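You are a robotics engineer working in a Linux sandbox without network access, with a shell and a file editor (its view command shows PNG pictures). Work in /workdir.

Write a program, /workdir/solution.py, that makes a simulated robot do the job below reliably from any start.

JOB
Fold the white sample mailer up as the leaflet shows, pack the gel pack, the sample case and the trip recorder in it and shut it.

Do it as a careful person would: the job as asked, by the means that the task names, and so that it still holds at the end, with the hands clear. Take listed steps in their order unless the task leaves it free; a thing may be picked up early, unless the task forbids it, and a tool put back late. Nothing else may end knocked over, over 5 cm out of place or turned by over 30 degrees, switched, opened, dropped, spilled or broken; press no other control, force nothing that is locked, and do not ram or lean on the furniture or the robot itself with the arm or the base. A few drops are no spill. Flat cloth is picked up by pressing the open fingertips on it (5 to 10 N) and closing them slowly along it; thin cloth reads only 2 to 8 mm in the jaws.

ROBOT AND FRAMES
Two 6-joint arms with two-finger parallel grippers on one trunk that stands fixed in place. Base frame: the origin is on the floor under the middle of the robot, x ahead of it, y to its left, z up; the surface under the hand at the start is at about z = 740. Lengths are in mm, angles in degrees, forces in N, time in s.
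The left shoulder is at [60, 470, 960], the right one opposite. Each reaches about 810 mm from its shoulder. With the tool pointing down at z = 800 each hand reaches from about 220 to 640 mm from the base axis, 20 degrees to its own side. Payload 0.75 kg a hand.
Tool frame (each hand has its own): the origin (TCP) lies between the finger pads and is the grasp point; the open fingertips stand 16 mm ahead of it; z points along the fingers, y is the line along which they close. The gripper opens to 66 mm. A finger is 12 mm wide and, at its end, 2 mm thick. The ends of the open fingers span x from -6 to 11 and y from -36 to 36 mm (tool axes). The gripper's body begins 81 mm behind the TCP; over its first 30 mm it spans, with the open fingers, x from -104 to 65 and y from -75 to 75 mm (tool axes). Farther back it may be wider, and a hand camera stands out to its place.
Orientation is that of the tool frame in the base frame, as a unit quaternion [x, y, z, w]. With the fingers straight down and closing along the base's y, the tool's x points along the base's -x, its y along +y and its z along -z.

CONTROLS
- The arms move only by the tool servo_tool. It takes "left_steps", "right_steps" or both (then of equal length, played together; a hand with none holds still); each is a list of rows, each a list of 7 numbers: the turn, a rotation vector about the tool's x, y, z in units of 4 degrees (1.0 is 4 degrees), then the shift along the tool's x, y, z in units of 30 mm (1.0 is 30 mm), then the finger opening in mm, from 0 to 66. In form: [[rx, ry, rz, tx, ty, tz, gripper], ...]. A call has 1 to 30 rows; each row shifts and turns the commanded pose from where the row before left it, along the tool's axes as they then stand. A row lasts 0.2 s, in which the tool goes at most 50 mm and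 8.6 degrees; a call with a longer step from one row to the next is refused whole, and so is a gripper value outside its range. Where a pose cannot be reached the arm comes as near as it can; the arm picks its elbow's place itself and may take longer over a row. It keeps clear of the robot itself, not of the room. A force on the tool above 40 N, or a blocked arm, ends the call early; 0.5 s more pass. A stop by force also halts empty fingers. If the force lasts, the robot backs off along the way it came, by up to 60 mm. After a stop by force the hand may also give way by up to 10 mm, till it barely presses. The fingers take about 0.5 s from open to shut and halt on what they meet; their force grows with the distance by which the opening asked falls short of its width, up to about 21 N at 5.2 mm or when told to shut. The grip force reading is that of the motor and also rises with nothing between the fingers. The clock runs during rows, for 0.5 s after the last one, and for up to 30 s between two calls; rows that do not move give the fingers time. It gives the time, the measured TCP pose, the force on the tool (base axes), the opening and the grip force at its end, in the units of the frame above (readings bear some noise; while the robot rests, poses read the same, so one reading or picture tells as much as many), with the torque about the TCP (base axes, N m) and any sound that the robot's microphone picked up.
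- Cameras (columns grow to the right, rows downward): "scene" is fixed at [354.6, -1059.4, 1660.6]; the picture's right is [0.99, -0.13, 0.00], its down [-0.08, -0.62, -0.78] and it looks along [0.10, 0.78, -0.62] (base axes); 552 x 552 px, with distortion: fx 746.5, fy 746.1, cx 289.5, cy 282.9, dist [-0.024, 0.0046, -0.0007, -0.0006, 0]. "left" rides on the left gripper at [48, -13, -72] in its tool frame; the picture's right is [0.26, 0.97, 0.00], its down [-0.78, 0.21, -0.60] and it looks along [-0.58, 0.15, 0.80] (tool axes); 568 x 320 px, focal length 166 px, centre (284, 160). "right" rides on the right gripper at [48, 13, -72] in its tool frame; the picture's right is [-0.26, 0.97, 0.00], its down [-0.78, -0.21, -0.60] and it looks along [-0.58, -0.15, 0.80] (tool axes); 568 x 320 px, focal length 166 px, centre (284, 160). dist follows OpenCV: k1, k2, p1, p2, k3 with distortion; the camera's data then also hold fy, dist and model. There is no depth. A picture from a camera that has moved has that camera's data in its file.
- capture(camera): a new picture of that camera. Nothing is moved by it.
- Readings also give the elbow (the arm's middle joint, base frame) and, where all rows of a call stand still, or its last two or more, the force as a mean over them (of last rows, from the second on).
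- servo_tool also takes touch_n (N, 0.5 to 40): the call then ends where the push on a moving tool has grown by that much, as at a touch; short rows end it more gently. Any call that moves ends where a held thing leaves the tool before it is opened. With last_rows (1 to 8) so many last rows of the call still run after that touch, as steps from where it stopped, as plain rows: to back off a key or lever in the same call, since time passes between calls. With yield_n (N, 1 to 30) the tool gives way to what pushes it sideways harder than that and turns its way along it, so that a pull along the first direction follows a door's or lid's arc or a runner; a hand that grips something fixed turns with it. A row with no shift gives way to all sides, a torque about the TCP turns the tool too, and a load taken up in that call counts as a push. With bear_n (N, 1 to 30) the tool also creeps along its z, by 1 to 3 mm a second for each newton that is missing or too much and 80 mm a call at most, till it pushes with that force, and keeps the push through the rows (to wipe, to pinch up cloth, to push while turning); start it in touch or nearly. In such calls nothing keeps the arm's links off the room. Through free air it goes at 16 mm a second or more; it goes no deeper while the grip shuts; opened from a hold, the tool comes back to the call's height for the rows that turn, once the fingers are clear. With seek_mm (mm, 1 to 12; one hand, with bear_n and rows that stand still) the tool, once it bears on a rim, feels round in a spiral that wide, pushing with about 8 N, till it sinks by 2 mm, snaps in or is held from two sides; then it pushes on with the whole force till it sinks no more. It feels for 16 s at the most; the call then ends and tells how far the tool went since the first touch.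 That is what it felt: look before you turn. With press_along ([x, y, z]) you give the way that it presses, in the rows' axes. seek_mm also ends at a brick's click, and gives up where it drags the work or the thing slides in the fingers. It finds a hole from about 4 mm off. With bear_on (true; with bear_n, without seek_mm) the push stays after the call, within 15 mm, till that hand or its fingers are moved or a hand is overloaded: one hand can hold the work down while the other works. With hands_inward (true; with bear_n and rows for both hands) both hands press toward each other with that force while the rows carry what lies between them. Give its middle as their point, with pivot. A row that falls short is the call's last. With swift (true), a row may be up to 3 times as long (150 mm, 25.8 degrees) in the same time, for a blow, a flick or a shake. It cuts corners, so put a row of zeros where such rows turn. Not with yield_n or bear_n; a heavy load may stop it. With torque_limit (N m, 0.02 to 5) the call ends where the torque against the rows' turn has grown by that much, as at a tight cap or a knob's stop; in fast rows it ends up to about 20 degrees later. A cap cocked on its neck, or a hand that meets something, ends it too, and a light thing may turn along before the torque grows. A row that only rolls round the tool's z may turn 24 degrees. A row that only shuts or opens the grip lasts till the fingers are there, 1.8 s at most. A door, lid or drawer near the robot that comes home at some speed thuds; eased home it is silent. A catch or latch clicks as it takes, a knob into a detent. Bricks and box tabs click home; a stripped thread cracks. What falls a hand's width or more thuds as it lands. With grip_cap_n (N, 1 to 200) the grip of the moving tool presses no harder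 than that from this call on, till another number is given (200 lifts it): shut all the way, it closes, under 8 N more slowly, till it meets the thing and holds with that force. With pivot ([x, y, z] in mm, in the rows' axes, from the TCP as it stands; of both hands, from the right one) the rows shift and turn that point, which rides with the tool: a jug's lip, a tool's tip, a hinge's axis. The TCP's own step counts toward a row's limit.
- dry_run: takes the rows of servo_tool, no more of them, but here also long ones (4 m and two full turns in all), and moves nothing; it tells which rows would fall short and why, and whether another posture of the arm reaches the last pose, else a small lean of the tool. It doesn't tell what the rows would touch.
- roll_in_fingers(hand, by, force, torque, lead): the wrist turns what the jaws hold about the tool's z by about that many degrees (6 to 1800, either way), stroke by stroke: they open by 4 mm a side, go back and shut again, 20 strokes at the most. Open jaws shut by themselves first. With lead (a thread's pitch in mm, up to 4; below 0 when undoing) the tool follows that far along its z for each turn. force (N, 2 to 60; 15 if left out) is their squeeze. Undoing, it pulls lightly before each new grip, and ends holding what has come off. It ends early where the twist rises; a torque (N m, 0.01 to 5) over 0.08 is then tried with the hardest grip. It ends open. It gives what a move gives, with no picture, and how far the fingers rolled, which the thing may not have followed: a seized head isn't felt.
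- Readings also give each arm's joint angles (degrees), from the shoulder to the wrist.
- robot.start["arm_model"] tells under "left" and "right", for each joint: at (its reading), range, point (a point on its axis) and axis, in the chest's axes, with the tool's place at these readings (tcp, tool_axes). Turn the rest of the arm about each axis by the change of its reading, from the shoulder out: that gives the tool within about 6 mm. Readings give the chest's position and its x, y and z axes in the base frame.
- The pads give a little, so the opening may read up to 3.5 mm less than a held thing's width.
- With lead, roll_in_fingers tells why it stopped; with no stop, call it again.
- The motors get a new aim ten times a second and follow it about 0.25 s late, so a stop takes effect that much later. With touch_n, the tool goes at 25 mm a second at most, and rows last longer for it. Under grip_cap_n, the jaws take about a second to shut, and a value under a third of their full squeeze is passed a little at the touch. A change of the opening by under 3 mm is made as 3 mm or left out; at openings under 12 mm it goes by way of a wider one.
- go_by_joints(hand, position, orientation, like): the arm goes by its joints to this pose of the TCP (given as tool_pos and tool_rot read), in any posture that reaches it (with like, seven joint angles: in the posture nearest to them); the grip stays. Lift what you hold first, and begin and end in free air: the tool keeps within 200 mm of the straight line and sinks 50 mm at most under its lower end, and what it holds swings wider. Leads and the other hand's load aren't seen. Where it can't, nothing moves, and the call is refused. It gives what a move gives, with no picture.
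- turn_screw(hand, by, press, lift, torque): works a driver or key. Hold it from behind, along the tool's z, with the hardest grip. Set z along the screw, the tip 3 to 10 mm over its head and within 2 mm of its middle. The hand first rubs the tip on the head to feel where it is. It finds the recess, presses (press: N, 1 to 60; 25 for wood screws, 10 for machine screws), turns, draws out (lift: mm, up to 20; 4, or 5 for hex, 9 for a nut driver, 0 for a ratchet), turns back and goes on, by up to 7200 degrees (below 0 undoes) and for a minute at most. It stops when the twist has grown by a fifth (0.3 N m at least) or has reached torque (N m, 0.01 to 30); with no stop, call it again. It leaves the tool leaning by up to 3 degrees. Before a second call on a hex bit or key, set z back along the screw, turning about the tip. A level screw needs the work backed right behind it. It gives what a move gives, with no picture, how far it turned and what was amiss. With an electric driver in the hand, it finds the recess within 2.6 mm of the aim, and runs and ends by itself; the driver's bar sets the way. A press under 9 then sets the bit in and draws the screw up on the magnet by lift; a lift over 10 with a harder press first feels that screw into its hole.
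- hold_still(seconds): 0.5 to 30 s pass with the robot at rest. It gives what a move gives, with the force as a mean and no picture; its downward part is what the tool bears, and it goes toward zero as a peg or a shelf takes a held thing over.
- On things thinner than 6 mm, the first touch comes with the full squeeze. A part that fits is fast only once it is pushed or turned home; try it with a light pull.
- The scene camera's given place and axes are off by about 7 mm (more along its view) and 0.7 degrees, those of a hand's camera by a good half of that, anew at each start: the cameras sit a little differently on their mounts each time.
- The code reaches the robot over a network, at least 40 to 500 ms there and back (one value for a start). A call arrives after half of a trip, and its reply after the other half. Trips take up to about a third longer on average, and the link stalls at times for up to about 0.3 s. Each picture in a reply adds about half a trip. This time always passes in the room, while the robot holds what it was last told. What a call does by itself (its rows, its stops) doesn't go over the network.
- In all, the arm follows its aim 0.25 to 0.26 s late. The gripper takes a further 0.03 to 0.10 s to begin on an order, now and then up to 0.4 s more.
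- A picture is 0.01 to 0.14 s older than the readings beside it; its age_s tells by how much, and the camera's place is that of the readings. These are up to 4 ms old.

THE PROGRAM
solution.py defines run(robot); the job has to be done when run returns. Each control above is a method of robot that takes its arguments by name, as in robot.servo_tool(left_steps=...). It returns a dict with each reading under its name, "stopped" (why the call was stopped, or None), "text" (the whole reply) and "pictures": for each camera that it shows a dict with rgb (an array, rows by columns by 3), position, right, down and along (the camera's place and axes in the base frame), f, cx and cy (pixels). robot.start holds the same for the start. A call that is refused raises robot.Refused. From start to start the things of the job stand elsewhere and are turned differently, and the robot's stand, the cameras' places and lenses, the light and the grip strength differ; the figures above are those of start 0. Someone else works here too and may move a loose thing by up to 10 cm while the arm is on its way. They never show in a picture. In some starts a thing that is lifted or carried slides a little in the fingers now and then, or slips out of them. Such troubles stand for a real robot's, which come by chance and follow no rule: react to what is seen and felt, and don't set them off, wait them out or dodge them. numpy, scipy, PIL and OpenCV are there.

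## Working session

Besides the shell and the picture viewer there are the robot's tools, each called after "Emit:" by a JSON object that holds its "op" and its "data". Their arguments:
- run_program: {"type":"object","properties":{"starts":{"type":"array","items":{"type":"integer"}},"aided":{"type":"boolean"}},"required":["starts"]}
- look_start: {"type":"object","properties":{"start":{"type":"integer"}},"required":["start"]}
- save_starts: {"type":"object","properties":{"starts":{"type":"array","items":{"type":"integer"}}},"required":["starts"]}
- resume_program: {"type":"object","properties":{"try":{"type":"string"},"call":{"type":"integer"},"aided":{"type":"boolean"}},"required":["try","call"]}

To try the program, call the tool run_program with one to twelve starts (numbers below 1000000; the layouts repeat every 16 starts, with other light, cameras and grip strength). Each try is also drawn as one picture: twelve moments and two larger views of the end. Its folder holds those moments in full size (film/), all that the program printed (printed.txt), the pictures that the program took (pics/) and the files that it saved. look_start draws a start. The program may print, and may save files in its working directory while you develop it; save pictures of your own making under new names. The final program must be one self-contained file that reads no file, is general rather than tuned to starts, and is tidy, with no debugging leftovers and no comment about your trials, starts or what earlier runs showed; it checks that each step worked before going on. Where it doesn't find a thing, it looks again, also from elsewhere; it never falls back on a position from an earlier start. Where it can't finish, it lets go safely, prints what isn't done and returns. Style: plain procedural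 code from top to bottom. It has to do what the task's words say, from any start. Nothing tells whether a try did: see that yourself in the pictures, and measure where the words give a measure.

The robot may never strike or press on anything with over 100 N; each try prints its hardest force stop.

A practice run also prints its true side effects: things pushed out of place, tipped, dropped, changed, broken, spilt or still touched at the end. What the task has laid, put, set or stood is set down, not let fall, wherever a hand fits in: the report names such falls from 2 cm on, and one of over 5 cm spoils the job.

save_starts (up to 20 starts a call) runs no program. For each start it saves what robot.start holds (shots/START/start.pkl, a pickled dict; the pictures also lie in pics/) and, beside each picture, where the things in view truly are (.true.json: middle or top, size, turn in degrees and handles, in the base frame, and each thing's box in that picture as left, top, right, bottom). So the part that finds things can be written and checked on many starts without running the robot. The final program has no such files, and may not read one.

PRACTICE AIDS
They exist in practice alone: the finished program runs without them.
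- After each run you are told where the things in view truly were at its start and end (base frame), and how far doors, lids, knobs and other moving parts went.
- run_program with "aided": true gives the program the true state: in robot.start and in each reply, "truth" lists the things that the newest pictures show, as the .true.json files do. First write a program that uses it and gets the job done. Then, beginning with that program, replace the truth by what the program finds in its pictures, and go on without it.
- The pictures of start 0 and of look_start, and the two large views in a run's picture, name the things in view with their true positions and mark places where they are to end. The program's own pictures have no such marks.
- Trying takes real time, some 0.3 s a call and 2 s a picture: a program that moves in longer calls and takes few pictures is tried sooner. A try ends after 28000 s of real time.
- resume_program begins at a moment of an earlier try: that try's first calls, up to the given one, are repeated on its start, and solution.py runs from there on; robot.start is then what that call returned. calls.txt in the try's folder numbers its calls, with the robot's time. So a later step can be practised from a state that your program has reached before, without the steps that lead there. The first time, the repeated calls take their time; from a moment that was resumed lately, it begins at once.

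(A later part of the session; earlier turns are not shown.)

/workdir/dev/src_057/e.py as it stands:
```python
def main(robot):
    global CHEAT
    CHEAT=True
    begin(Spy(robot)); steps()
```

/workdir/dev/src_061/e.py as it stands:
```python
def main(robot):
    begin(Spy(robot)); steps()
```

```bash
cd /workdir && wc -l src/*.py && cat src/a_core.py
```

```text
  412 src/a_core.py
  457 src/b_vision.py
  945 src/c_steps.py
    2 src/e.py
   97 src/z_dev.py
 1913 total
"""Folds the sample mailer, packs it and shuts it.

Lengths are in mm, angles in degrees, forces in N. Poses are 4 x 4 matrices.
The mailer's frame has its origin under the middle of the floor, X along the
front wall and Y toward the lid.
"""
import re

import cv2
import numpy as np
from scipy.optimize import least_squares
from scipy.spatial.transform import Rotation

HANDS = ('left', 'right')
SIDE = {'left': 1, 'right': -1}
OTHER = {'left': 'right', 'right': 'left'}
TABLE = 740.0
EX, EY, EZ = np.eye(3)

S = {}  # what the program knows: the robot, its last reply, the arms, the mailer


class Trouble(Exception):
    """A step can't be finished."""


# ---------------------------------------------------------------- geometry

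def sin(deg):
    return np.sin(np.radians(deg))


def cos(deg):
    return np.cos(np.radians(deg))


def wrap(deg, period=360):
    return (deg + period / 2) % period - period / 2


def unit(v):
    return np.array(v, float) / np.linalg.norm(v)


def heading(v):
    return np.degrees(np.arctan2(v[1], v[0]))


def level(deg):
    return np.array([cos(deg), sin(deg), 0.0])


def turn(axis, deg):
    x, y, z = axis
    k = np.array([[0, -z, y], [z, 0, -x], [-y, x, 0]]) / np.linalg.norm(axis)
    return np.eye(3) + sin(deg) * k + (1 - cos(deg)) * k @ k


def turn_vector(R):
    return np.degrees(Rotation.from_matrix(R).as_rotvec())


def pose(R, p):
    T = np.eye(4)
    T[:3, :3], T[:3, 3] = R, p
    return T


def inverse(T):
    return pose(T[:3, :3].T, -T[:3, :3].T @ T[:3, 3])


def apply(T, points):
    return np.asarray(points, float) @ T[:3, :3].T + T[:3, 3]


def shifted(T, by):
    return pose(T[:3, :3], T[:3, 3] + by)


def twist(x, centre=(0, 0, 0)):
    """A shift x[:3] and a turn x[3:] about centre."""
    R = Rotation.from_rotvec(np.radians(x[3:6])).as_matrix()
    return pose(R, x[:3] + centre - R @ centre)


def difference(A, B):
    """The twist that leads from A to B, in A's axes."""
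    D = inverse(A) @ B
    return np.r_[D[:3, 3], turn_vector(D[:3, :3])]


def axes(along, closing):
    """Tool axes with the fingers along one direction, closing along another."""
    z = unit(along)
    y = unit(closing - z * (z @ closing))
    return np.column_stack([np.cross(y, z), y, z])


def placed(R, point, on_tool):
    """The tool pose that puts the tool's point on_tool at point."""
    return pose(R, np.asarray(point, float) - R @ np.asarray(on_tool, float))


def line(A, B, step=20, angle=5):
    """Poses from A (left out) to B."""
    d = difference(A, B)
    n = int(np.ceil(max(np.linalg.norm(d[:3]) / step, np.linalg.norm(d[3:]) / angle, 1)))
    return [A @ twist(d * (i + 1) / n) for i in range(n)]


# ---------------------------------------------------------------- the mailer's blank

def mirrored(points):
    return [(-x, y) for x, y in reversed(points)]


def both_halves(points):
    return points + mirrored(points)


def blank():
    """For each panel: its parent, a point and the axis of its crease, and its outline."""
    panels = {
        'floor': (None, (0, 0), (1, 0), both_halves([(91.5, -56.6), (91.5, 56.6)])),
        'front wall': ('floor', (0, -56.6), (-1, 0), both_halves([(92, -99.6), (92, -56.6)])),
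        'wall top': ('front wall', (0, -99.6), (-1, 0), both_halves([(88.4, -106.6), (88.4, -99.6)])),
        'inner wall': ('wall top', (0, -106.6), (-1, 0), both_halves(
            [(32.5, -146), (35, -149), (66, -149), (68.5, -146), (86, -146), (88.4, -106.6)])),
        'back wall': ('floor', (0, 56.6), (1, 0), both_halves([(92, 56.6), (92, 99.7)])),
        'lid': ('back wall', (0, 99.7), (1, 0), both_halves([(87, 99.7), (87, 202.7)])),
        'flap': ('lid', (0, 202.7), (1, 0), both_halves([(81.8, 202.7), (71.3, 236.6)]))}
    for s, name, flip in ((1, 'right ', list), (-1, 'left ', mirrored)):
        panels[name + 'side'] = ('floor', (91.5 * s, 0), (0, -s), flip(
            [(91.5, -53.3), (134.6, -53.3), (134.6, 53.3), (91.5, 53.3)]))
        panels[name + 'front ear'] = (name + 'side', (0, -53.3), (-1, 0), flip(
            [(94.5, -53.3), (94.5, -108.4), (123, -108.4), (132.3, -89), (132.5, -53.3)]))
        panels[name + 'back ear'] = (name + 'side', (0, 53.3), (1, 0), flip(
            [(94.5, 53.3), (132.5, 53.3), (132.4, 83), (122.5, 102.5), (94.5, 102.5)]))
        panels[name + 'wing'] = ('lid', (87 * s, 0), (0, -s), flip(
            [(87, 105.3), (95, 107), (101, 111.3), (112.5, 125), (122.2, 143), (122.2, 181), (87, 195.2)]))
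    return panels


PANELS = blank()
CREASES = list(PANELS)[1:]
SLOT = [(31.8, -52), (31.8, -47.5), (68.7, -47.5), (68.7, -52)]
CARD = 3.0

# In the order of packing: length, width and height; the place across the mailer's floor;
# the range of hue and the least brightness of its colour; how saturated that may look.
THINGS = {'gel pack': {'size': (79, 44, 22), 'place': -49.5, 'colour': (195, 227, 0.2), 'shades': (0.68, 0.55, 0.42, 0.8, 0.3)},
          'sample case': {'size': (78, 44, 24), 'place': 49.5, 'colour': (120, 176, 0.08), 'shades': (0.45, 0.3, 0.18)},
          'trip recorder': {'size': (68, 32, 18), 'place': 0, 'colour': (32, 80, 0.15), 'shades': (0.4, 0.25, 0.14)}}


# ---------------------------------------------------------------- what has to be estimated

def unknowns():
    """Where each unknown lies in the estimate, and how far off it may be at first."""
    parts = {'mailer': [300, 300, 180], 'scene': [6, 6, 14, 0.6, 0.6, 0.6]}
    for hand in HANDS:
        parts[hand, 'joints'] = [1.2, 0.8, 0.8, 2.5, 2.5, 2.5]
        parts[hand, 'stand'] = [6, 4, 3, 0.4, 0.4, 0.1]
        parts[hand, 'camera'] = [4, 4, 8, 0.3, 0.3, 0.3]
        parts[hand, 'rest'] = [0.7, 0.7, 0.7, 0.15, 0.15, 0.15]
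    parts.update({name: [0.1] for name in CREASES})
    ends = np.cumsum([len(v) for v in parts.values()])
    at = {key: np.arange(end - len(v), end) for (key, v), end in zip(parts.items(), ends)}
    return at, np.concatenate(list(parts.values()))


AT, SPREAD = unknowns()


def believe(key, value, spread):
    """Drops what was known of an unknown and takes a new guess for it."""
    at = AT[key]
    S['x'][at] = value
    S['P'][at, :] = S['P'][:, at] = 0
    S['P'][at, at] = np.square(spread)


def mailer(x=None):
    px, py, yaw = (S['x'] if x is None else x)[AT['mailer']]
    return pose(turn(EZ, yaw), [px, py, TABLE])


def angle_of(panel):
    return S['x'][AT[panel][0]]


def panel_poses(x):
    """What carries each panel from the flat blank to where it stands, in the mailer's frame."""
    poses = {'floor': np.eye(4)}
    for name in CREASES:
        parent, point, axis, _ = PANELS[name]
        R, p = turn([*axis, 0], x[AT[name][0]]), np.array([*point, CARD / 2])
        poses[name] = poses[parent] @ pose(R, p - R @ p)
    return poses


def given_pose(picture):
    R = np.column_stack([picture['right'], picture['down'], picture['along']])
    return pose(Rotation.from_matrix(R).as_matrix(), picture['position'])


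# ---------------------------------------------------------------- arms

JOINTS = [0, 1, 3, 4, 5, 6]
LOWEST = np.array([-170, -100, 8, -165, 10, -170])
HIGHEST = np.array([170, 68, 170, 165, 122, 170])
FRICTION = np.array([0.14, 0.68, 0.43, 0.2, 0.22, 0.1])     # degrees of lag
STIFFNESS = np.array([1350, 4600, 6000, 700, 1850, 400])    # N mm per degree
DROOP = np.array([0, -0.15, 0, 0, 0, 0])
CHEST = np.array([0, 0, 960.0])


def forward(hand, q):
    """The tool's pose by the arm's model, and its change per degree of each joint."""
    model = S[hand]['model']
    R, t, columns = np.eye(3), CHEST, []
    for angle, k in zip(q, JOINTS):
        axis, point = unit(model['axis'][k]), np.array(model['point'][k])
        columns.append((R @ axis, R @ point + t))
        Q = turn(axis, angle - model['at'][k])
        t, R = t + R @ (point - Q @ point), R @ Q
    T = pose(R @ S[hand]['tool axes'], R @ model['tcp'] + t)
    a, p = np.array(columns).transpose(1, 0, 2)
    return T, np.vstack([np.radians(np.cross(a, T[:3, 3] - p).T), a.T])


def shoulder(hand):
    return CHEST + S[hand]['model']['point'][1]


def backward(hand, T, q):
    """Joint angles near q for a pose by the model, and how far they miss it."""
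    q, weight = np.array(q, float), np.array([1, 1, 1, 3.5, 3.5, 3.5])
    for _ in range(30):
        C, J = forward(hand, q)
        miss = weight * np.r_[T[:3, 3] - C[:3, 3], turn_vector(T[:3, :3] @ C[:3, :3].T)]
        if np.linalg.norm(miss) < 0.02:
            break
        J = J * weight[:, None]
        step = np.linalg.solve(J.T @ J + 1e-3 * np.eye(6), J.T @ miss)
        q += step * min(1, 25 / np.abs(step).max())
    return q, np.linalg.norm(miss)


def true_pose(hand, q, x=None):
    """Where the tool truly is at these joint readings, by the estimate x."""
    x = S['x'] if x is None else x
    return (twist(x[AT[hand, 'stand']], shoulder(hand)) @ forward(hand, q + x[AT[hand, 'joints']])[0]
            @ twist(x[AT[hand, 'rest']]))


def joints_for(hand, T, near):
    """The joint readings at which the tool truly is at T, or None."""
    stand, offsets, rest = (S['x'][AT[hand, part]] for part in ('stand', 'joints', 'rest'))
    q, miss = backward(hand, inverse(twist(stand, shoulder(hand))) @ T @ inverse(twist(rest)), near + offsets)
    q = q - offsets
    return q if miss < 0.5 and np.all(q > LOWEST) and np.all(q < HIGHEST) else None


def posture_for(hand, T):
    """Joint readings for T with the elbow up and the wrist bent down, or None."""
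    wrist = T[:3, 3] - 200 * T[:3, 2] - shoulder(hand)
    if np.linalg.norm(wrist) > 604:
        return None
    for roll in (0, 120, -120):
        seed = np.array([-SIDE[hand] * heading(wrist), 20, 80, 0, 70, roll])
        q = joints_for(hand, T, seed)
        if q is not None:
            return q
    return None


def read_pose(hand):
    reply = S['reply']
    return pose(Rotation.from_quat(reply[hand + '_tool_rot']).as_matrix(), reply[hand + '_tool_pos'])


def read_joints(hand):
    return backward(hand, read_pose(hand), np.array(S['reply'][hand + '_joint angles'])[JOINTS])[0]


def where(hand, on_tool=None):
    """The tool's pose as it stands, or the place of a point of it."""
    T = true_pose(hand, read_joints(hand))
    return T if on_tool is None else apply(T, on_tool)


def aim(hand):
    """The pose that the hand was last sent to."""
    return true_pose(hand, S[hand]['q'])


def begin(robot):
    S.update(robot=robot, reply=robot.start, things={}, room=600, clicks=0, hold=0, x=np.zeros(len(SPREAD)), P=np.diag(SPREAD ** 2))
    for hand in HANDS:
        model = robot.start['arm_model'][hand]
        S[hand] = {'model': model, 'gap': 66.0, 'force': np.zeros(3), 'trips': 0,
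                   'tool axes': Rotation.from_matrix(np.array(model['tool_axes']).T).as_matrix()}
        S[hand].update(command=read_pose(hand), q=read_joints(hand),
                       mount=inverse(read_pose(hand)) @ given_pose(robot.start['pictures'][hand]))


def give(hand, q, force):
    """How far the joints give when the fingertips press with that force."""
    return np.degrees(forward(hand, q)[1][:3].T @ force) / STIFFNESS


def drive(plans, rest=2, lead=1):
    """Plays, for each hand, a list of (joint readings, force to press with, finger gap).

    The joints are soft, so each command leads by what friction and that force
    take. Returns False if the robot stopped the move.
    """
    commands = {}
    count = max(len(plan) for plan in plans.values()) + rest
    for hand, plan in plans.items():
        arm, sense, commands[hand] = S[hand], np.zeros(6), []
        for i in range(count):
            q, force, gap = plan[min(i, len(plan) - 1)]
            push, before = give(hand, q, force), give(hand, arm['q'], arm['force'])
            sense = np.clip(sense + (q + push - arm['q'] - before) / 0.08, -1, 1) * (i < count - 1 or rest == 0)
            commands[hand].append((forward(hand, q + lead * FRICTION * sense + DROOP + push)[0], gap))
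            arm.update(q=q, force=force, gap=gap)
    return play(commands)


def play(commands):
    """Sends the hands through their lists of (commanded pose, finger gap)."""
    rows, source = {hand: [] for hand in commands}, []
    for i, aims in enumerate(zip(*commands.values())):
        parts = max(len(line(S[hand]['command'], T, 48, 8.4)) for hand, (T, _) in zip(commands, aims))
        source += [i] * parts
        for hand, (T, gap) in zip(commands, aims):
            for left in range(parts, 0, -1):
                d = difference(S[hand]['command'], T) / left
                rows[hand].append([*map(float, np.r_[d[3:] / 4, d[:3] / 30]), float(gap)])
                S[hand]['command'] = S[hand]['command'] @ twist(d)
    for i in range(0, len(source), 30):
        S['reply'] = S['robot'].servo_tool(**{hand + '_steps': r[i:i + 30] for hand, r in rows.items()})
        S['clicks'] += str(S['reply'].get('heard')).count('click')
        if S['reply']['stopped']:
            for hand in HANDS:
                S[hand].update(command=read_pose(hand), trips=0)
            slip = re.search(r'row (\d+).*left the tool', S['reply']['stopped'])
            if slip:
                done = source[min(i + int(slip[1]), len(source)) - 1]
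                return play({hand: aims[done + 1:] or aims[-1:] for hand, aims in commands.items()})
            for hand in HANDS:
                S[hand].update(q=read_joints(hand), force=np.zeros(3))
            return False
    return True


def take_bearings(hand):
    """At rest in free air, corrects the tally of the commands by where the arm has got to."""
    arm = S[hand]
    arm['trips'] += 1
    miss = difference(forward(hand, arm['q'])[0], read_pose(hand))
    if np.linalg.norm(miss[:3]) > 8: dbg('   miss', hand, miss)  #D
    arm['command'] = arm['command'] @ twist(miss * max(1 / arm['trips'], 0.4, 1 - 6 / np.linalg.norm(miss[:3])))


def plan_for(hand, poses, force=(0, 0, 0), gap=None):
    """A plan through the poses; force and gap are one value or one for each pose."""
    forces = np.broadcast_to(np.array(force, float), (len(poses), 3))
    gaps = np.broadcast_to(S[hand]['gap'] if gap is None else gap, len(poses))
    q, plan = S[hand]['q'], []
    for T, f, g in zip(poses, forces, gaps):
        q = joints_for(hand, T, q)
        if q is None:
            raise Trouble(f'the {hand} hand does not reach {T[:3, 3].round()}')
        plan.append((q, f, g))
    return plan


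def follow(hand, poses, force=(0, 0, 0), gap=None, rest=2):
    return drive({hand: plan_for(hand, poses, force, gap)}, rest)


def move(hand, T, force=(0, 0, 0), gap=None, step=20, rest=2):
    return follow(hand, line(aim(hand), T, step), force, gap, rest)


def travel(goals, gaps=None):
    """Swings one hand or both through free air, joint by joint, to their goal poses."""
    plans = {}
    for hand, T in goals.items():
        q0, q1 = S[hand]['q'], posture_for(hand, T)
        if q1 is None:
            raise Trouble(f'the {hand} hand does not reach {T[:3, 3].round()}')
        gap = (gaps or {}).get(hand, S[hand]['gap'])
        marks = [true_pose(hand, q) for q in np.linspace(q0, q1, 6)]
        size = np.sum([np.abs(np.linalg.norm(difference(A, B).reshape(2, 3), axis=1))
                       for A, B in zip(marks, marks[1:])], axis=0)
        n = int(max(size[0] / 30, size[1] / 5.5)) + 2
        plans[hand] = []
        for share in (1 - cos(np.linspace(0, 180, n + 1)[1:])) / 2:
            q = q0 + (q1 - q0) * share
            C = true_pose(hand, q)
            sag = marks[0][2, 3] + (T[2, 3] - marks[0][2, 3]) * share - C[2, 3]
            raised = joints_for(hand, shifted(C, sag * EZ), q) if sag > 1 else None
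            plans[hand].append((q if raised is None else raised, np.zeros(3), gap))
    if not drive(plans):
        raise Trouble('an arm met something on its way')
    for hand in goals:
        take_bearings(hand)
```

```bash
cd /workdir && cat src/z_dev.py src/e.py mk.sh && cat dev/sub.py
```

```text
# ---- dev only
import pickle, time, glob, os
np.set_printoptions(precision=1,suppress=True,linewidth=200)
LOG=[]; LAST={}; DBG=[]; TRUE={}; MOCK=False; CHEAT=False
def dbg(*a): DBG.append(' '.join(str(b) for b in a))
def say(*a): dbg(*a); print(*a)
class Spy:
    def __init__(s,robot,n=0): s.r=robot; s.n=n; s.start=robot.start; s.Refused=robot.Refused; s.tag=''; s.note(robot.start)
    def note(s,r):
        for t in r.get('truth') or []: TRUE[t['name']]=dict(t,n=s.n)
        if r.get('truth'): TRUE['_']=r['truth']
    def __getattr__(s,k):
        f=getattr(s.r,k)
        def g(**kw):
            s.n+=1; r=f(**kw); s.note(r)
            if r.get('stopped'): say(s.n,'STOP',r['stopped'][:90],who())
            odd=[x for x in (r.get('text') or '').split('\n') if x.strip() and x.split(':')[0] not in r and k!='capture']
            if odd and not r.get('stopped'): dbg(s.n,'TEXT',' / '.join(odd)[:300],who())
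            if r.get('heard'): say(s.n,'HEARD',repr(r['heard']),who())
            if k=='capture':
                c=kw['camera']
                LOG.append(dict(cam=c,tag=who(),pic=r['pictures'][c],truth=r.get('truth'),angles=tangles(),B=trueB(),r={a:b for a,b in S['reply'].items() if a not in('pictures','truth')},n=s.n,S=state()))
            return r
        return g
def who():
    import inspect
    names=[f.function for f in inspect.stack(0)]
    return '<'.join([n for n in names[:names.index('main') if 'main' in names else None] if n not in('who','g','play','drive','follow','work','braced','take','<lambda>','dsurvey','steps')][:3])
def state():
    import copy
    return copy.deepcopy({k:v for k,v in S.items() if k not in('robot','reply')})
def savelog(): pickle.dump(LOG,open('log.pkl','wb')); open('dbg.txt','w').write('\n'.join(DBG)+'\n')
def snap(c): return S['robot'].capture(camera=c)['pictures'][c]
def mark(name):
    pickle.dump((S['robot'].n,state(),dict(TRUE)),open('mark_%s.pkl'%name,'wb')); dbg('MARK',name,S['robot'].n,'t=%d'%S['reply']['time_s']); MARKS.append('%s:%d'%(name,S['robot'].n))
MARKS=[]
def restore(robot,path):
    n,st,*t=pickle.load(open(path,'rb')); S.update(things={},clicks=0,room=700); S.update(st); TRUE.update(*t); S.update(robot=Spy(robot,n),reply=robot.start)
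SHORT={'left side':'sL','right side':'sR','left front ear':'feL','right front ear':'feR','left back ear':'beL','right back ear':'beR','front wall':'front','wall top':'top','inner wall':'inner','back wall':'back','lid':'lid','left lid wing':'wL','right lid wing':'wR','lid flap':'flap'}
LONG={v:k.replace('lid wing','wing').replace('lid flap','flap') for k,v in SHORT.items()}
def tangles(): return {SHORT[n[20:]]:t['now'] for n,t in TRUE.items() if 'now' in t}
def tbox():
    t=TRUE.get('white sample mailer')
    return t and (t['centre'],t['yaw'],t['tilt'])
def trueB():
    T={t['name'][20:]:t for t in TRUE.get('_',[]) if t['name'].startswith('white')}
    m=TRUE.get('white sample mailer')
    if m is None: return None
    a=np.radians(m['yaw']); B=pose(turn(EZ,m['yaw']),[*m['centre'][:2],740])
    piv={'back wall':(0,56.6),'front wall':(0,-56.6),'left side':(-91.5,0),'right side':(91.5,0)}; A=tangles()
    if abs(A.get('lid',9))+abs(A.get('back',9))<3: piv['lid flap']=(0,202.7); piv['lid']=(0,99.7);piv['left lid wing']=(-87,151.4);piv['right lid wing']=(87,151.4)
    A=[piv[k] for k in piv if k in T]; Bq=[T[k]['pivot'][:2] for k in piv if k in T]
    if len(A)>1:
        A=np.array(A,float);Bq=np.array(Bq,float); a0=A-A.mean(0); b0=Bq-Bq.mean(0)
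        num=(a0[:,0]*b0[:,1]-a0[:,1]*b0[:,0]).sum()+8000*np.sin(a); den=(a0*b0).sum()+8000*np.cos(a); a=np.arctan2(num,den)
        B[:3,:3]=turn(EZ,np.degrees(a)); B[:2,3]=Bq.mean(0)-B[:2,:2]@A.mean(0)
    return B
def sh(h,on=(0,0,16),tag='',B=None):
    B=mailer() if B is None else B; r=S['reply']; I=inverse(B)
    on=np.array(on,float); f=lambda v:' '.join('%.1f'%a for a in v); t=tbox(); A=tangles()
    ch={k:v for k,v in A.items() if abs(v-LAST.get(k,0))>0.9}; LAST.update(ch)
    dbg(S['robot'].n,tag,h[0],'w',f(apply(I@aim(h),on)),'| at',f(apply(I,where(h,on))),'| F',' '.join('%d'%a for a in I[:3,:3]@np.array(r[h+'_wrist_force'])),'g%.1f'%r[h+'_grip_force'],'|',t and '%d %d %d t%d'%(*t[0][:2],t[1],t[2]),' '.join('%s=%.1f'%kv for kv in ch.items()))
def cheat():
    B=trueB(); believe('mailer',[*B[:2,3],heading(B[:3,0])],[1,1,0.5])
    for k,v in tangles().items(): believe(LONG[k],v,2 if abs(v)>2 else .1)
def errors():
    B=trueB()
    if B is None: return 'est %s %s'%(S['x'][AT['mailer']],{k:round(angle_of(n)) for k,n in LONG.items() if abs(angle_of(n))>2})
    d=difference(B,mailer())
    return 'err %.1f %.1f %.1f '%(d[0],d[1],d[5])+' '.join('%s %d/%d'%(k,angle_of(LONG[k]),v) for k,v in tangles().items() if abs(angle_of(LONG[k])-v)>2.5)
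_survey=survey; _locate=locate; _spot=spot_thing
def survey(hand,*panels,**kw):
    n=len(LOG)
    try: _survey(hand,*panels,**kw)
    finally:
        for l in LOG[n:]: l['panels']=panels
        dbg(S['robot'].n,'survey',hand[0],*panels,errors())
def locate(view,far=(),panels=(),least=0.3):
    ok=_locate(view,far,panels,least)
    if not ok or far or 'calibrate' in who(): dbg(S['robot'].n,'locate',view['camera'],far,ok,view['res'],errors())
    return ok
def spot_thing(view,name):
    P=_spot(view,name); t=TRUE.get(name)
    dbg(S['robot'].n,'spot',view['camera'],name,'q%.2f'%view['res'],None if P is None else (P[:2,3],round(heading(P[:3,0]))),t and (t['centre'],t['yaw']+90,t['tilt']))
    return P
STEPS=[('cal',calibrate),('clear',clear_table),('sides',fold_sides),('ears',fold_ears),('flap',fold_wings_and_flap),('rolled',lambda:roll_front('right')),('open',lambda:raise_back('left')),
       ('gel',lambda:pack('gel pack')),('case',lambda:pack('sample case')),('packed',lambda:pack('trip recorder')),('shut',lambda:shut('left'))]
def steps(after=None,last='shut'):
    names=[n for n,_ in STEPS]
    for n,f in STEPS[names.index(after)+1 if after else 0:names.index(last)+1]:
        f(); mark(n)
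def run(robot):
    try: main(robot)
    except Exception as e:
        import traceback; say('EXC',repr(e),[(f.name,f.lineno) for f in traceback.extract_tb(e.__traceback__)][2:])
    finally: savelog(); print(*MARKS)
def main(robot):
    restore(robot,'/workdir/runs/061_start4/mark_packed.pkl'); steps('packed')
#!/bin/bash
cd /workdir; cat src/a_core.py src/b_vision.py src/c_steps.py src/z_dev.py src/e.py > solution.py; python3 -c "compile(open('solution.py').read(),'s','exec')"
def sub(path, pairs):
    path=path if '/' in path else '/workdir/src/'+path
    s=open(path).read()
    for a,b in pairs:
        assert s.count(a)==1,(s.count(a),a)
        s=s.replace(a,b)
    open(path,'w').write(s)
```

```bash
cd /workdir && sed -n 1,480p src/c_steps.py
```

```text
# ---------------------------------------------------------------- looking

TIP = np.array([4, 0, 16.0])        # between the fingertips, in the tool's frame
MIDDLE = np.array([0, 44, 0.0])     # of the flat blank


def pointing(hand, target, distance, tilt, swing=0, roll=0):
    """A pose that points at target, leaning away from the hand's own shoulder."""
    way = heading(target - shoulder(hand)) + SIDE[hand] * swing
    along = level(way) * sin(tilt) - EZ * cos(tilt)
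    return pose(axes(along, level(way + 90)) @ turn(EZ, SIDE[hand] * roll), target - along * distance)


def viewing(hand, target, distance, tilt=30, swing=0):
    """A pose that points at target: with about that tilt, and as the arm's reach allows."""
    least = np.interp(np.linalg.norm((target - shoulder(hand))[:2]), [480, 700], [0, 30])
    most = np.degrees(np.arcsin(np.clip((target[0] - 250) / distance, 0.1, 0.7)))
    poses = [pointing(hand, target, distance, max(min(tilt, most), least) + more, swing) for more in (0, -10, 10, -20, 20)]
    return next((T for T in poses if posture_for(hand, T) is not None), aim(hand))


def park(*hands):
    goals = {hand: pointing(hand, np.array([400, SIDE[hand] * 250, TABLE]), 200, 25, -10, -90) for hand in hands}
    goals = {hand: T for hand, T in goals.items() if np.linalg.norm(difference(aim(hand), T)) > 10}
    if goals:
        travel(goals, {hand: 66 for hand in goals})


def unsettle(mm, degrees):
    """Allows for the mailer having shifted by so much."""
    at = AT['mailer']
    S['P'][at, at] += np.square([mm, mm, degrees])


def calibrate():
    """Finds the blank, and learns from pictures of it where the hands truly are."""
    pictures = S['robot'].start['pictures']
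    for hand in HANDS:
        find_fingers(view_of(hand, pictures[hand]))
    believe('mailer', [400, 0, 0], SPREAD[AT['mailer']])
    found = locate(view_of('scene', pictures['scene']), (210, 180))
    park(*HANDS)
    if not (found or locate(take('scene'), (210, 180))):
        survey('left')
        park('left')
    for hand in HANDS:
        area = (45, 8)
        for nearer, *stance in ((0, 220, 25, 0, 0), (60, 130, 10, 0, -70), (50, 120, 45, -40, -90), (60, 120, 20, 20, 60)):
            middle = apply(mailer(), MIDDLE)
            T = pointing(hand, middle + nearer * level(heading(shoulder(hand) - middle)), *stance)
            if posture_for(hand, T) is not None:
                travel({hand: T})
                view = take(hand)
                if locate(view, area, least=0.55) or locate_afresh(view):
                    area = None
        park(hand)


def locate_afresh(view, panels=()):
    """Finds the mailer in a view wherever it may have got to."""
    known = S['P'].copy()
    unsettle(100, 40)
    if locate(view, (110, 32), panels, 0.55) or locate(view, (180, 180), panels, 0.45):
        return True
    S['P'] = known
    return False


def survey(hand, *panels, target=MIDDLE, distance=200, tilt=30):
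    """Looks where the mailer lies and how these of its panels stand, from elsewhere if need be."""
    unsettle(3, 1.5)
    for stance in ((distance, tilt, 0), (distance + 40, 35, -25), (distance + 60, 20, 20)):
        travel({hand: viewing(hand, apply(mailer(), target), *stance)}, {hand: 66})
        view = take(hand)
        if locate(view, None, panels, 0.6) or locate_afresh(view, panels):
            return
    if not locate_afresh(take('scene'), panels):
        raise Trouble('the mailer is not to be seen')


# ---------------------------------------------------------------- holding and sliding the mailer

def pressing(hand, point):
    """The pose in which the shut fingertips touch point, leaning toward their own shoulder."""
    tilt = np.interp(np.linalg.norm((point - shoulder(hand))[:2]), [400, 520, 600, 670, 720], [12, 25, 30, 34, 45])
    R = pointing(hand, point, 0, tilt, -10, -90)[:3, :3]
    return placed(R, point, TIP + 2 * np.sign(-R[2, 1]) * EY)


def press_down(goals, newtons):
    """Brings the shut fingertips over their goals, sets them down and presses."""
    travel({hand: shifted(T, 70 * EZ) for hand, T in goals.items()}, {hand: 0 for hand in goals})
    heights, forces = [52, 34, 18, 8, 4, 1, 0, 0, 0], newtons * np.array([0, 0, 0, 0, 0, 0.1, 0.4, 0.7, 1])
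    drive({hand: plan_for(hand, [shifted(T, z * EZ) for z in heights], np.outer(-forces, EZ))
           for hand, T in goals.items()})


def let_up(*hands, by=80):
    """Eases off what the hands press with and lifts them straight up."""
    heights = np.r_[0, 0, 3, np.arange(10, by, 20), by]
    drive({hand: plan_for(hand, [shifted(where(hand), z * EZ) for z in heights],
                          np.outer(np.arange(len(heights)) == 0, S[hand]['force'] / 2)) for hand in hands})


def dragging(hand, track, newtons):
    """Plans the way of fingertips that press on something and draw it along a track."""
    pull = [newtons / 2 * unit(b - a) for a, b in zip(track, track[1:])] + [np.zeros(3)]
    return plan_for(hand, [pressing(hand, p) for p in [*track[1:], track[-1]]], np.array(pull) - newtons * EZ)


def slide_stroke(shift, swing):
    """With a fingertip of each hand on the flat blank, shifts its middle and turns it about that.

    The fingers slip a little, least of all on the small outer panels, so they press there and go farther.
    """
    B, near = mailer(), np.clip(S['room'] - 375, 266, 320)
    shares = np.linspace(0, 1, int(np.linalg.norm(shift) / 10 + abs(swing) / 3.5) + 3)
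    places = [placed(turn(EZ, 1.3 * swing * k) @ B[:3, :3], apply(B, MIDDLE) + 1.1 * shift * k, MIDDLE) for k in shares]
    spots = [(s * x, y, CARD) for s in (1, -1) for x, y in ((112, -80), (113, 0), (112, 78), (104, 160), (45, 219), (50, -126))]

    def awkward(hand, track):
        return np.max(np.maximum(np.linalg.norm((track - shoulder(hand))[:, :2], axis=1), 480)
                      + 4 * np.maximum(near - track[:, 0], 0))

    ways = [np.array([apply(P, spot) for P in places]) for spot in spots]
    tracks = min(({'left': a, 'right': b} for a in ways for b in ways if np.min((a - b)[:, 1]) > 130),
                 key=lambda pair: sum(awkward(*item) ** 4 for item in pair.items()))
    press_down({hand: pressing(hand, track[0]) for hand, track in tracks.items()}, 6)
    drive({hand: dragging(hand, track, 6) for hand, track in tracks.items()})
    dbg('stroke', shift, round(swing), [apply(inverse(B), t[0])[:2] for t in tracks.values()], [t[[0, -1], :2].ravel() for t in tracks.values()], tbox())  #D
    let_up(*HANDS, by=70)
    moved = placed(turn(EZ, swing) @ B[:3, :3], apply(B, MIDDLE) + shift, MIDDLE)
    believe('mailer', [*moved[:2, 3], heading(moved[:3, 0])], [30, 30, 15])


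def way_to(goal):
    """The shift of the mailer's middle and the turn that bring it to goal."""
    return apply(goal, MIDDLE) - apply(mailer(), MIDDLE), wrap(heading(goal[:3, 0]) - heading(mailer()[:3, 0]))


def lay_blank(goal):
    """Slides and turns the flat blank until it lies at goal."""
    for _ in range(12):
        survey('left')
        shift, swing = way_to(goal)
        if np.linalg.norm(shift) < 10 and abs(swing) < 5:
            return
        park(*HANDS)
        shift -= 18 * EX * (abs(swing) > 52 and S['room'] < 680)
        slide_stroke(shift, 0 if np.linalg.norm(shift) > 70 else swing / np.ceil(abs(swing) / 52 + 0.01))
        park('right')
    raise Trouble('the blank does not slide to where it can be folded')


# ---------------------------------------------------------------- one hand holds, the other works

def hold(hand, spot):
    """Presses the mailer to the table at this spot of it."""
    S['hold'] = 20
    press_down({hand: pressing(hand, apply(mailer(), [*spot, CARD]))}, S['hold'])
    sh(hand, TIP, 'hold')  #D


def hold_and_look(hand, spot, target, *panels):
    """The other hand holds the mailer at spot; this one looks at target, where it is going to work."""
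    other = OTHER[hand]
    for _ in range(3):
        park(*HANDS)
        hold(other, spot)
        survey(hand, *panels, target=target, distance=135)
        if np.linalg.norm(where(other, TIP) - apply(mailer(), [*spot, CARD])) < 12:
            return
        let_up(other)
    raise Trouble('the mailer does not keep still')


def wait(seconds):
    S['reply'] = S['robot'].hold_still(seconds=seconds)


def braced(hand, plan, rest=2, lead=1, share=0.8):
    """Plays one hand's plan while the other one bears against it."""
    other = OTHER[hand]
    forces = [-share * force * [1, 1, 0] - S['hold'] * EZ for _, force, _ in plan]
    return drive({hand: plan, other: [(S[other]['q'], force, S[other]['gap']) for force in forces]}, rest, lead)


def work(hand, poses, forces=(0, 0, 0), gap=None, rest=2):
    return braced(hand, plan_for(hand, poses, forces, gap), rest)


# ---------------------------------------------------------------- folding a lying panel

SPREAD_GAP = 28
CREASE_TORQUE = 260     # N mm


def crease_frame(panel, along=0):
    """A frame on the panel's crease, so far along it: x points out over the flat panel, z up. And the panel's width."""
    _, point, axis, outline = PANELS[panel]
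    if panel == 'front wall':
        outline = [p for p in PANELS['inner wall'][3] if abs(p[0]) > 68]
    out = np.array([-axis[1], axis[0], 0.0])
    origin = np.array([*point, CARD / 2]) + along * np.abs([*axis, 0])
    width = max((np.array([*p, 0]) - origin) @ out for p in outline)
    return mailer() @ pose(np.column_stack([out, np.cross(EZ, out), EZ]), origin), width


def folding(hand, C, u, z, lean, gap=SPREAD_GAP):
    """The pose in which the lower fingertip's inner edge lies u out from the crease and z over it."""
    R = C[:3, :3] @ axes([-cos(lean), 0, -sin(lean)], SIDE[hand] * np.array([sin(lean), 0, -cos(lean)]))
    return placed(R, apply(C, [u, 0, z]), lower_tip(R, gap))


def lower_tip(R, gap=SPREAD_GAP):
    return TIP - np.sign(R[2, 1]) * gap / 2 * EY


def touch_edge(hand, C, width, under, push, lean):
    """Sets the fingertip on the table and swings it, by the waist alone, against the panel's edge."""
    out, T = C[:3, 0], folding(hand, C, width - under, -1.5, lean)
    q = plan_for(hand, line(aim(hand), T))[-1][0]
    sweep = forward(hand, q)[1][:3, 0]
    sweep, waist = sweep / (sweep @ -out), np.eye(6)[0] / (sweep @ -out)
    landing = true_pose(hand, q - waist * (under + 3.5))
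    way = line(aim(hand), shifted(landing, 16 * EZ)) + [shifted(landing, z * EZ) for z in (9, 4, 1, 0, 0, 0)]
    work(hand, way, np.outer([0] * (len(way) - 1) + [-2], EZ), SPREAD_GAP)
    u, _, z = apply(inverse(C), where(hand, lower_tip(T)))
    q, short = joints_for(hand, shifted(landing, max(z + 1.5, 0) * EZ), S[hand]['q']), u - width + under
    plan = [(q + waist * short * a, 6 * b * unit(sweep) - EZ, SPREAD_GAP) for a, b in ((0.5, 0), (1, 0.3), (1, 1))]
    plan += [(q + waist * short, -out * push * b - 0.3 * push * EZ, SPREAD_GAP) for b in (0.6, 0.8, 1)]
    braced(hand, plan, rest=0, lead=0)
    sh(hand, lower_tip(T), 'push', C)  #D


def break_crease(hand, C, width, angle):
    """Swings the panel's edge up by friction, so that a finger fits under it afterward. Returns whether it held."""
    out, lift = C[:3, 0], CREASE_TORQUE / width
    push = max(1.5 * lift + 1, 7)
    touch_edge(hand, C, width, 1, push, 74)
    up, on = EZ * cos(angle / 2) - out * sin(angle / 2), lower_tip(aim(hand))
    start, force = where(hand, on), lift * up - push * (out * cos(angle / 2) + EZ * sin(angle / 2))
    rise = short = width * sin(angle)
    for _ in range(4):
        shares = np.linspace(0, 1, int(short / width * 15) + 2)
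        work(hand, [shifted(aim(hand), short * k * up) for k in shares],
             [S[hand]['force'] + min(2 * k, 1) * (force - S[hand]['force']) for k in shares], rest=0)
        sh(hand, on, 'lift', C)  #D
        short = rise - (where(hand, on) - start) @ up
        held = S['reply'][hand + '_grip_force'] > 1.2
        if short < 0.08 * width or not held:
            break
    T = where(hand)
    work(hand, [shifted(T, d * out - z * up) for d, z in ((0, 0), (0, 4), (5, 4), (10, 4), (16, 4))],
         np.outer([0.6, 0.2, 0, 0, 0], force))
    return held


def fold_over(hand, C, width, start, end):
    """Gets the fingertip under the panel's edge and carries the panel over its crease."""
    out = C[:3, 0]
    angles = np.r_[2, 6, np.linspace(11, end, int(end / 7.5))]
    radii = width - np.interp(angles + start, [0, 40], [4, 9])
    torques = CREASE_TORQUE * np.clip((angles + 20 - start) / 32, 0, 1) * np.interp(angles, [end - 40, end], [0.75, 0.5])
    poses = [folding(hand, C, r * cos(a) + 1.5 * sin(a), r * sin(a) - 1.5 * cos(a), 50) for a, r in zip(angles, radii)]
    forces = np.array([torque / r * (EZ * cos(a) - out * sin(a))
                       - np.interp(a + 3 * start, [10, 50], [160 / width, 0]) * (out * cos(a) + EZ * sin(a))
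                       for a, r, torque in zip(angles, radii, torques)])
    if start < 15:
        touch_edge(hand, C, width, 4, 7, 50)
    else:
        work(hand, line(aim(hand), folding(hand, C, width + 8, 4, 50), 12))
    for part in (slice(0, 7), slice(7, None)):
        work(hand, poses[part], forces[part], rest=0)
        sh(hand, lower_tip(poses[0]), 'arc%d' % angles[part][-1], C)  #D
    force = forces[-1]
    for _ in range(5):
        u, _, z = apply(inverse(C), where(hand, lower_tip(poses[0])))
        short = np.radians(wrap(end - heading([u, z]))) * radii[-1] - 2.8
        if short < 0.7 or np.linalg.norm(force) > 20:
            break
        force = force + min(short, 4) * unit(force)
        work(hand, poses[-1:], force, rest=0)
        sh(hand, lower_tip(poses[0]), 'more%.1f' % short, C)  #D
    wait(6)
    sh(hand, lower_tip(poses[0]), 'held', C)  #D
    low = level(end / 2 - 8)[:2]
    back = [T for T, a in zip(poses, angles) if a > end / 2 - 8][::-2]
    spots = low * (width - 9), low * (width + 2), low * (width + 15), low * (width + 15) + 20
    back += [folding(hand, C, *spot, 50) for spot in spots]
    work(hand, poses[-1:] + back, np.outer(np.arange(len(back) + 1) == 0, force / 2))
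    sh(hand, tag='off')  #D


def fold_panel(hand, panel, along, spot, end, rest, least):
    """Bends a lying panel as far as end, so that it springs back to about rest and no less than least.

    The other hand holds the mailer at spot, and still does so afterward.
    """
    crease = apply(inverse(mailer()) @ crease_frame(panel, along)[0], [0, 0, 0])
    ears = [name for name in CREASES if PANELS[name][0] == panel and name.endswith('ear')]
    hold_and_look(hand, spot, crease)
    loose = False
    for _ in range(8):
        (C, width), start = crease_frame(panel, along), angle_of(panel)
        travel({hand: folding(hand, C, width + 10, 70, 74)}, {hand: SPREAD_GAP})
        if start < 10 and not loose:
            loose = break_crease(hand, C, width, 25 if width < 60 else 38)
            believe(panel, 10, 20)
        else:
            fold_over(hand, C, width, start, end)
            believe(panel, rest, 30)
            for ear in ears:
                believe(ear, -18, 12)
            loose, end = False, end + 3 * (start > least - 20)
        if rest > 70:
            survey(hand, panel, *ears, target=crease, distance=135)
        else:
            survey(hand, panel, target=crease + 45 * unit(crease), distance=150, tilt=5)
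        if angle_of(panel) > least:
            return
    raise Trouble(f'the {panel} does not stay folded')


# ---------------------------------------------------------------- folding an ear

def strain(hand, poses):
    """How far the wrist rolls from its middle on the way through the poses."""
    q, worst = posture_for(hand, poses[0]), 0
    for T in poses:
        q = None if q is None else joints_for(hand, T, q)
        worst = max(worst, 999 if q is None else abs(q[5]))
    return worst


def twist_ear(hand, ear, end):
    """Takes the ear of a standing side from above and turns it round to the inside."""
    side, (_, y), _, outline = PANELS[ear]
    T = mailer() @ panel_poses(S['x'])[side]
    s, e = np.sign(PANELS[side][1][0]), np.sign(y)
    hinge, ahead, inward, up = apply(T, [s * (91.5 + 23), y, CARD / 2]), e * T[:3, 1], T[:3, 2], s * T[:3, 0]
    radius, start = max(abs(p[1] - y) for p in outline) - 11, angle_of(ear)

    def sweep(angles, sign):
        ways = [ahead * cos(a) + inward * sin(a) for a in angles]
        return [placed(axes(-up, sign * np.cross(up, way)), hinge + radius * way, TIP) for way in ways]

    there, back = np.linspace(start, end, int((end - start) / 7.5) + 2), np.linspace(end, 82, 9)
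    sign = min((1, -1), key=lambda sign: strain(hand, sweep(there[::2], sign)))
    there, back = sweep(there, sign), sweep(back, sign)
    travel({hand: shifted(there[0], 50 * up)}, {hand: 28})
    work(hand, line(aim(hand), there[0], 12))
    work(hand, there[:1], gap=0)
    sh(hand, TIP, 'gripped %.1f' % S['reply'][hand + '_finger_gap'])  #D
    work(hand, there[1:])
    wait(6)
    sh(hand, TIP, 'ear')  #D
    work(hand, back)
    work(hand, [shifted(back[-1], z * up) for z in (0, 0, 0, 10, 30, 50)], gap=20)
    sh(hand, TIP, 'off')  #D


def fold_ear(hand, ear, spot):
    side, (_, y), _, _ = PANELS[ear]
    target, end = [PANELS[side][1][0], y, 0], 146
    hold_and_look(hand, spot, target, ear)
    for _ in range(3):
        twist_ear(hand, ear, end)
        believe(ear, 82, 30)
        survey(hand, ear, target=target, distance=135)
        if angle_of(ear) > 68:
            return let_up(OTHER[hand])
        end += 8 * (angle_of(ear) > 40)
    raise Trouble(f'the {ear} does not stay folded')


# ---------------------------------------------------------------- moving the half-folded mailer

def carry_by_side(hand, side, goal):
    """Takes a standing side from above, and sets the mailer down at goal."""
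    s, T = np.sign(PANELS[side][1][0]), panel_poses(S['x'])[side]
    up, B, (shift, swing) = s * T[:3, 0], mailer(), way_to(goal)
    shares = np.linspace(0, 1, int(max(abs(swing) / 5, np.linalg.norm(shift) / 12, 2)) + 1)
    places = [placed(turn(EZ, swing * k) @ B[:3, :3], apply(B, MIDDLE) + shift * k, MIDDLE) for k in shares]
    grips = [placed(axes(-up, sign * T[:3, 2]), apply(T, [s * (91.5 + 15), 10, CARD / 2]), TIP) for sign in (1, -1)]
    grip = min(grips, key=lambda G: strain(hand, [P @ G for P in places]))
    travel({hand: shifted(B @ grip, 55 * B[:3, :3] @ up)}, {hand: 28})
    move(hand, B @ grip, step=12)
    follow(hand, [B @ grip], gap=0)
    sh(hand, TIP, 'grip')  #D
    follow(hand, [shifted(P @ grip, 2 * EZ) for P in places] + [goal @ grip])
    sh(hand, TIP, 'carried')  #D
    moved = where(hand) @ inverse(grip)
    follow(hand, [shifted(goal @ grip, z * goal[:3, :3] @ up) for z in (0, 0, 0, 10, 30, 55, 80)], gap=24)
    believe('mailer', [*moved[:2, 3], heading(moved[:3, 0])], [6, 6, 4])


def bring_to(goal):
    """Carries the mailer by its left side until it lies at goal."""
    park('right')
    for _ in range(4):
        survey('left')
        shift, swing = way_to(goal)
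        if np.linalg.norm(shift) < 11 and abs(swing) < 4:
            return
        carry_by_side('left', 'left side', goal)
    raise Trouble('the mailer does not get to where it can be folded')


# ---------------------------------------------------------------- rolling the front wall

FRONT = ('front wall', 'wall top', 'inner wall')


def between(keys, step):
    """Rows that lead through the keys in even steps."""
    keys = np.array(keys, float)
    marks = np.r_[0, np.cumsum(np.maximum(np.abs(np.diff(keys, axis=0)).sum(1) / step, 1))]
    return np.array([np.interp(np.linspace(0, marks[-1], int(marks[-1]) + 1), marks, column) for column in keys.T]).T


def on_inner_wall(front, top, inner):
    """A spot on the inner wall's outside, near its edge: so far out from the front wall's crease and so far over it."""
    angle = front + top + inner
    return (43 * level(front) + 7 * level(front + top) + 27.4 * level(angle) + 2.5 * level(angle - 90))[:2]


def rolling(hand, C, spot, lean, gap):
    """The pose in which the far finger's tip is at spot, out from a crease and over it."""
    R = folding(hand, C, 0, 0, lean)[:3, :3]
    return placed(R, apply(C, [spot[0], 0, spot[1]]), TIP - np.sign(R[:, 1] @ C[:3, 0]) * (gap / 2 + 1) * EY)


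def curl_front(hand, C):
    """Raises the front wall against the sides and lays the inner wall over the ears."""
    poses, forces, gaps = [], [], []
    for front, top, inner in between([[25, 1, 1], [88, 7, 3], [90, 14, 12], [90, 88, 10]], 7):
        angle, push = front + top + inner, np.interp(front + top, [40, 95, 104], [0, 3.3, 8])
        gaps.append(np.interp(angle, [55, 100, 165, 188], [0, 56, 56, 44]))
        poses.append(rolling(hand, C, on_inner_wall(front, top, inner), 54, gaps[-1]))
        forces.append(push * (cos(angle) * EZ - sin(angle) * C[:3, 0]))
    travel({hand: shifted(poses[0], 35 * C[:3, 0] + 50 * EZ)}, {hand: 0})
    work(hand, line(aim(hand), shifted(poses[0], 30 * C[:3, 0] + 10 * EZ)))
    work(hand, line(aim(hand), poses[0], 8))
    for i in range(0, len(poses), 4):
        work(hand, poses[i:i + 4], forces[i:i + 4], gaps[i:i + 4], rest=0)
        sh(hand, TIP, 'curl')  #D


def turn_inner_wall_down(hand, C):
    """The far finger turns the inner wall down while the near one backs the front wall."""
    poses, forces, gaps = [], [], []
    for front, top, inner, lean in between([[90, 88, 10, 54], [90, 90, 10, 98], [90, 90, 52, 98]], 7):
        spot = on_inner_wall(front, top, inner)
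        gaps.append(np.interp(lean, [60, 90], [44, np.interp(inner, [28, 45], [7, 2.5]) - spot[0]]))
        poses.append(rolling(hand, C, spot, lean, gaps[-1]))
        forces.append(3 * cos(front + top + inner) * EZ)
    for i in range(0, len(poses), 7):
        follow(hand, poses[i:i + 7], forces[i:i + 7], gaps[i:i + 7])
        sh(hand, TIP, 'tuck %.1f' % S['reply'][hand + '_finger_gap'])  #D


def squeeze_inner_wall(hand, C):
    """Pinches the inner wall against the front wall. Returns whether the two came together."""
    for _ in range(3):
        follow(hand, [rolling(hand, C, (-24, z), 98, 25) for z in (20, 18, 16)], -8 * EZ, 25)
        sh(hand, TIP, 'press %.1f' % S['reply'][hand + '_finger_gap'])  #D
        follow(hand, [rolling(hand, C, (-24, 19), 98, 25)] * 2)
        follow(hand, [rolling(hand, C, (1 - gap, 19), 98, gap) for gap in (22, 19, 16, 12, 12)], gap=[20, 15, 8, 0, 0])
        sh(hand, TIP, 'pinch %.1f' % S['reply'][hand + '_finger_gap'])  #D
        if S['reply'][hand + '_finger_gap'] < 12:
            break
        follow(hand, [rolling(hand, C, (-24, 22), 98, 25)] * 3, gap=25)
    for lean, down in ((94, 0), (90, 0), (95, 8), (100, 8)):
        follow(hand, line(aim(hand), rolling(hand, C, (-9, 19), lean, 10), 5, 2), -down * EZ)
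        sh(hand, TIP, 'rock%d %.1f' % (lean, S['reply'][hand + '_finger_gap']))  #D
    together = S['reply'][hand + '_finger_gap'] < 12
    for gap in (9, 12, 15, 20, 30):
```

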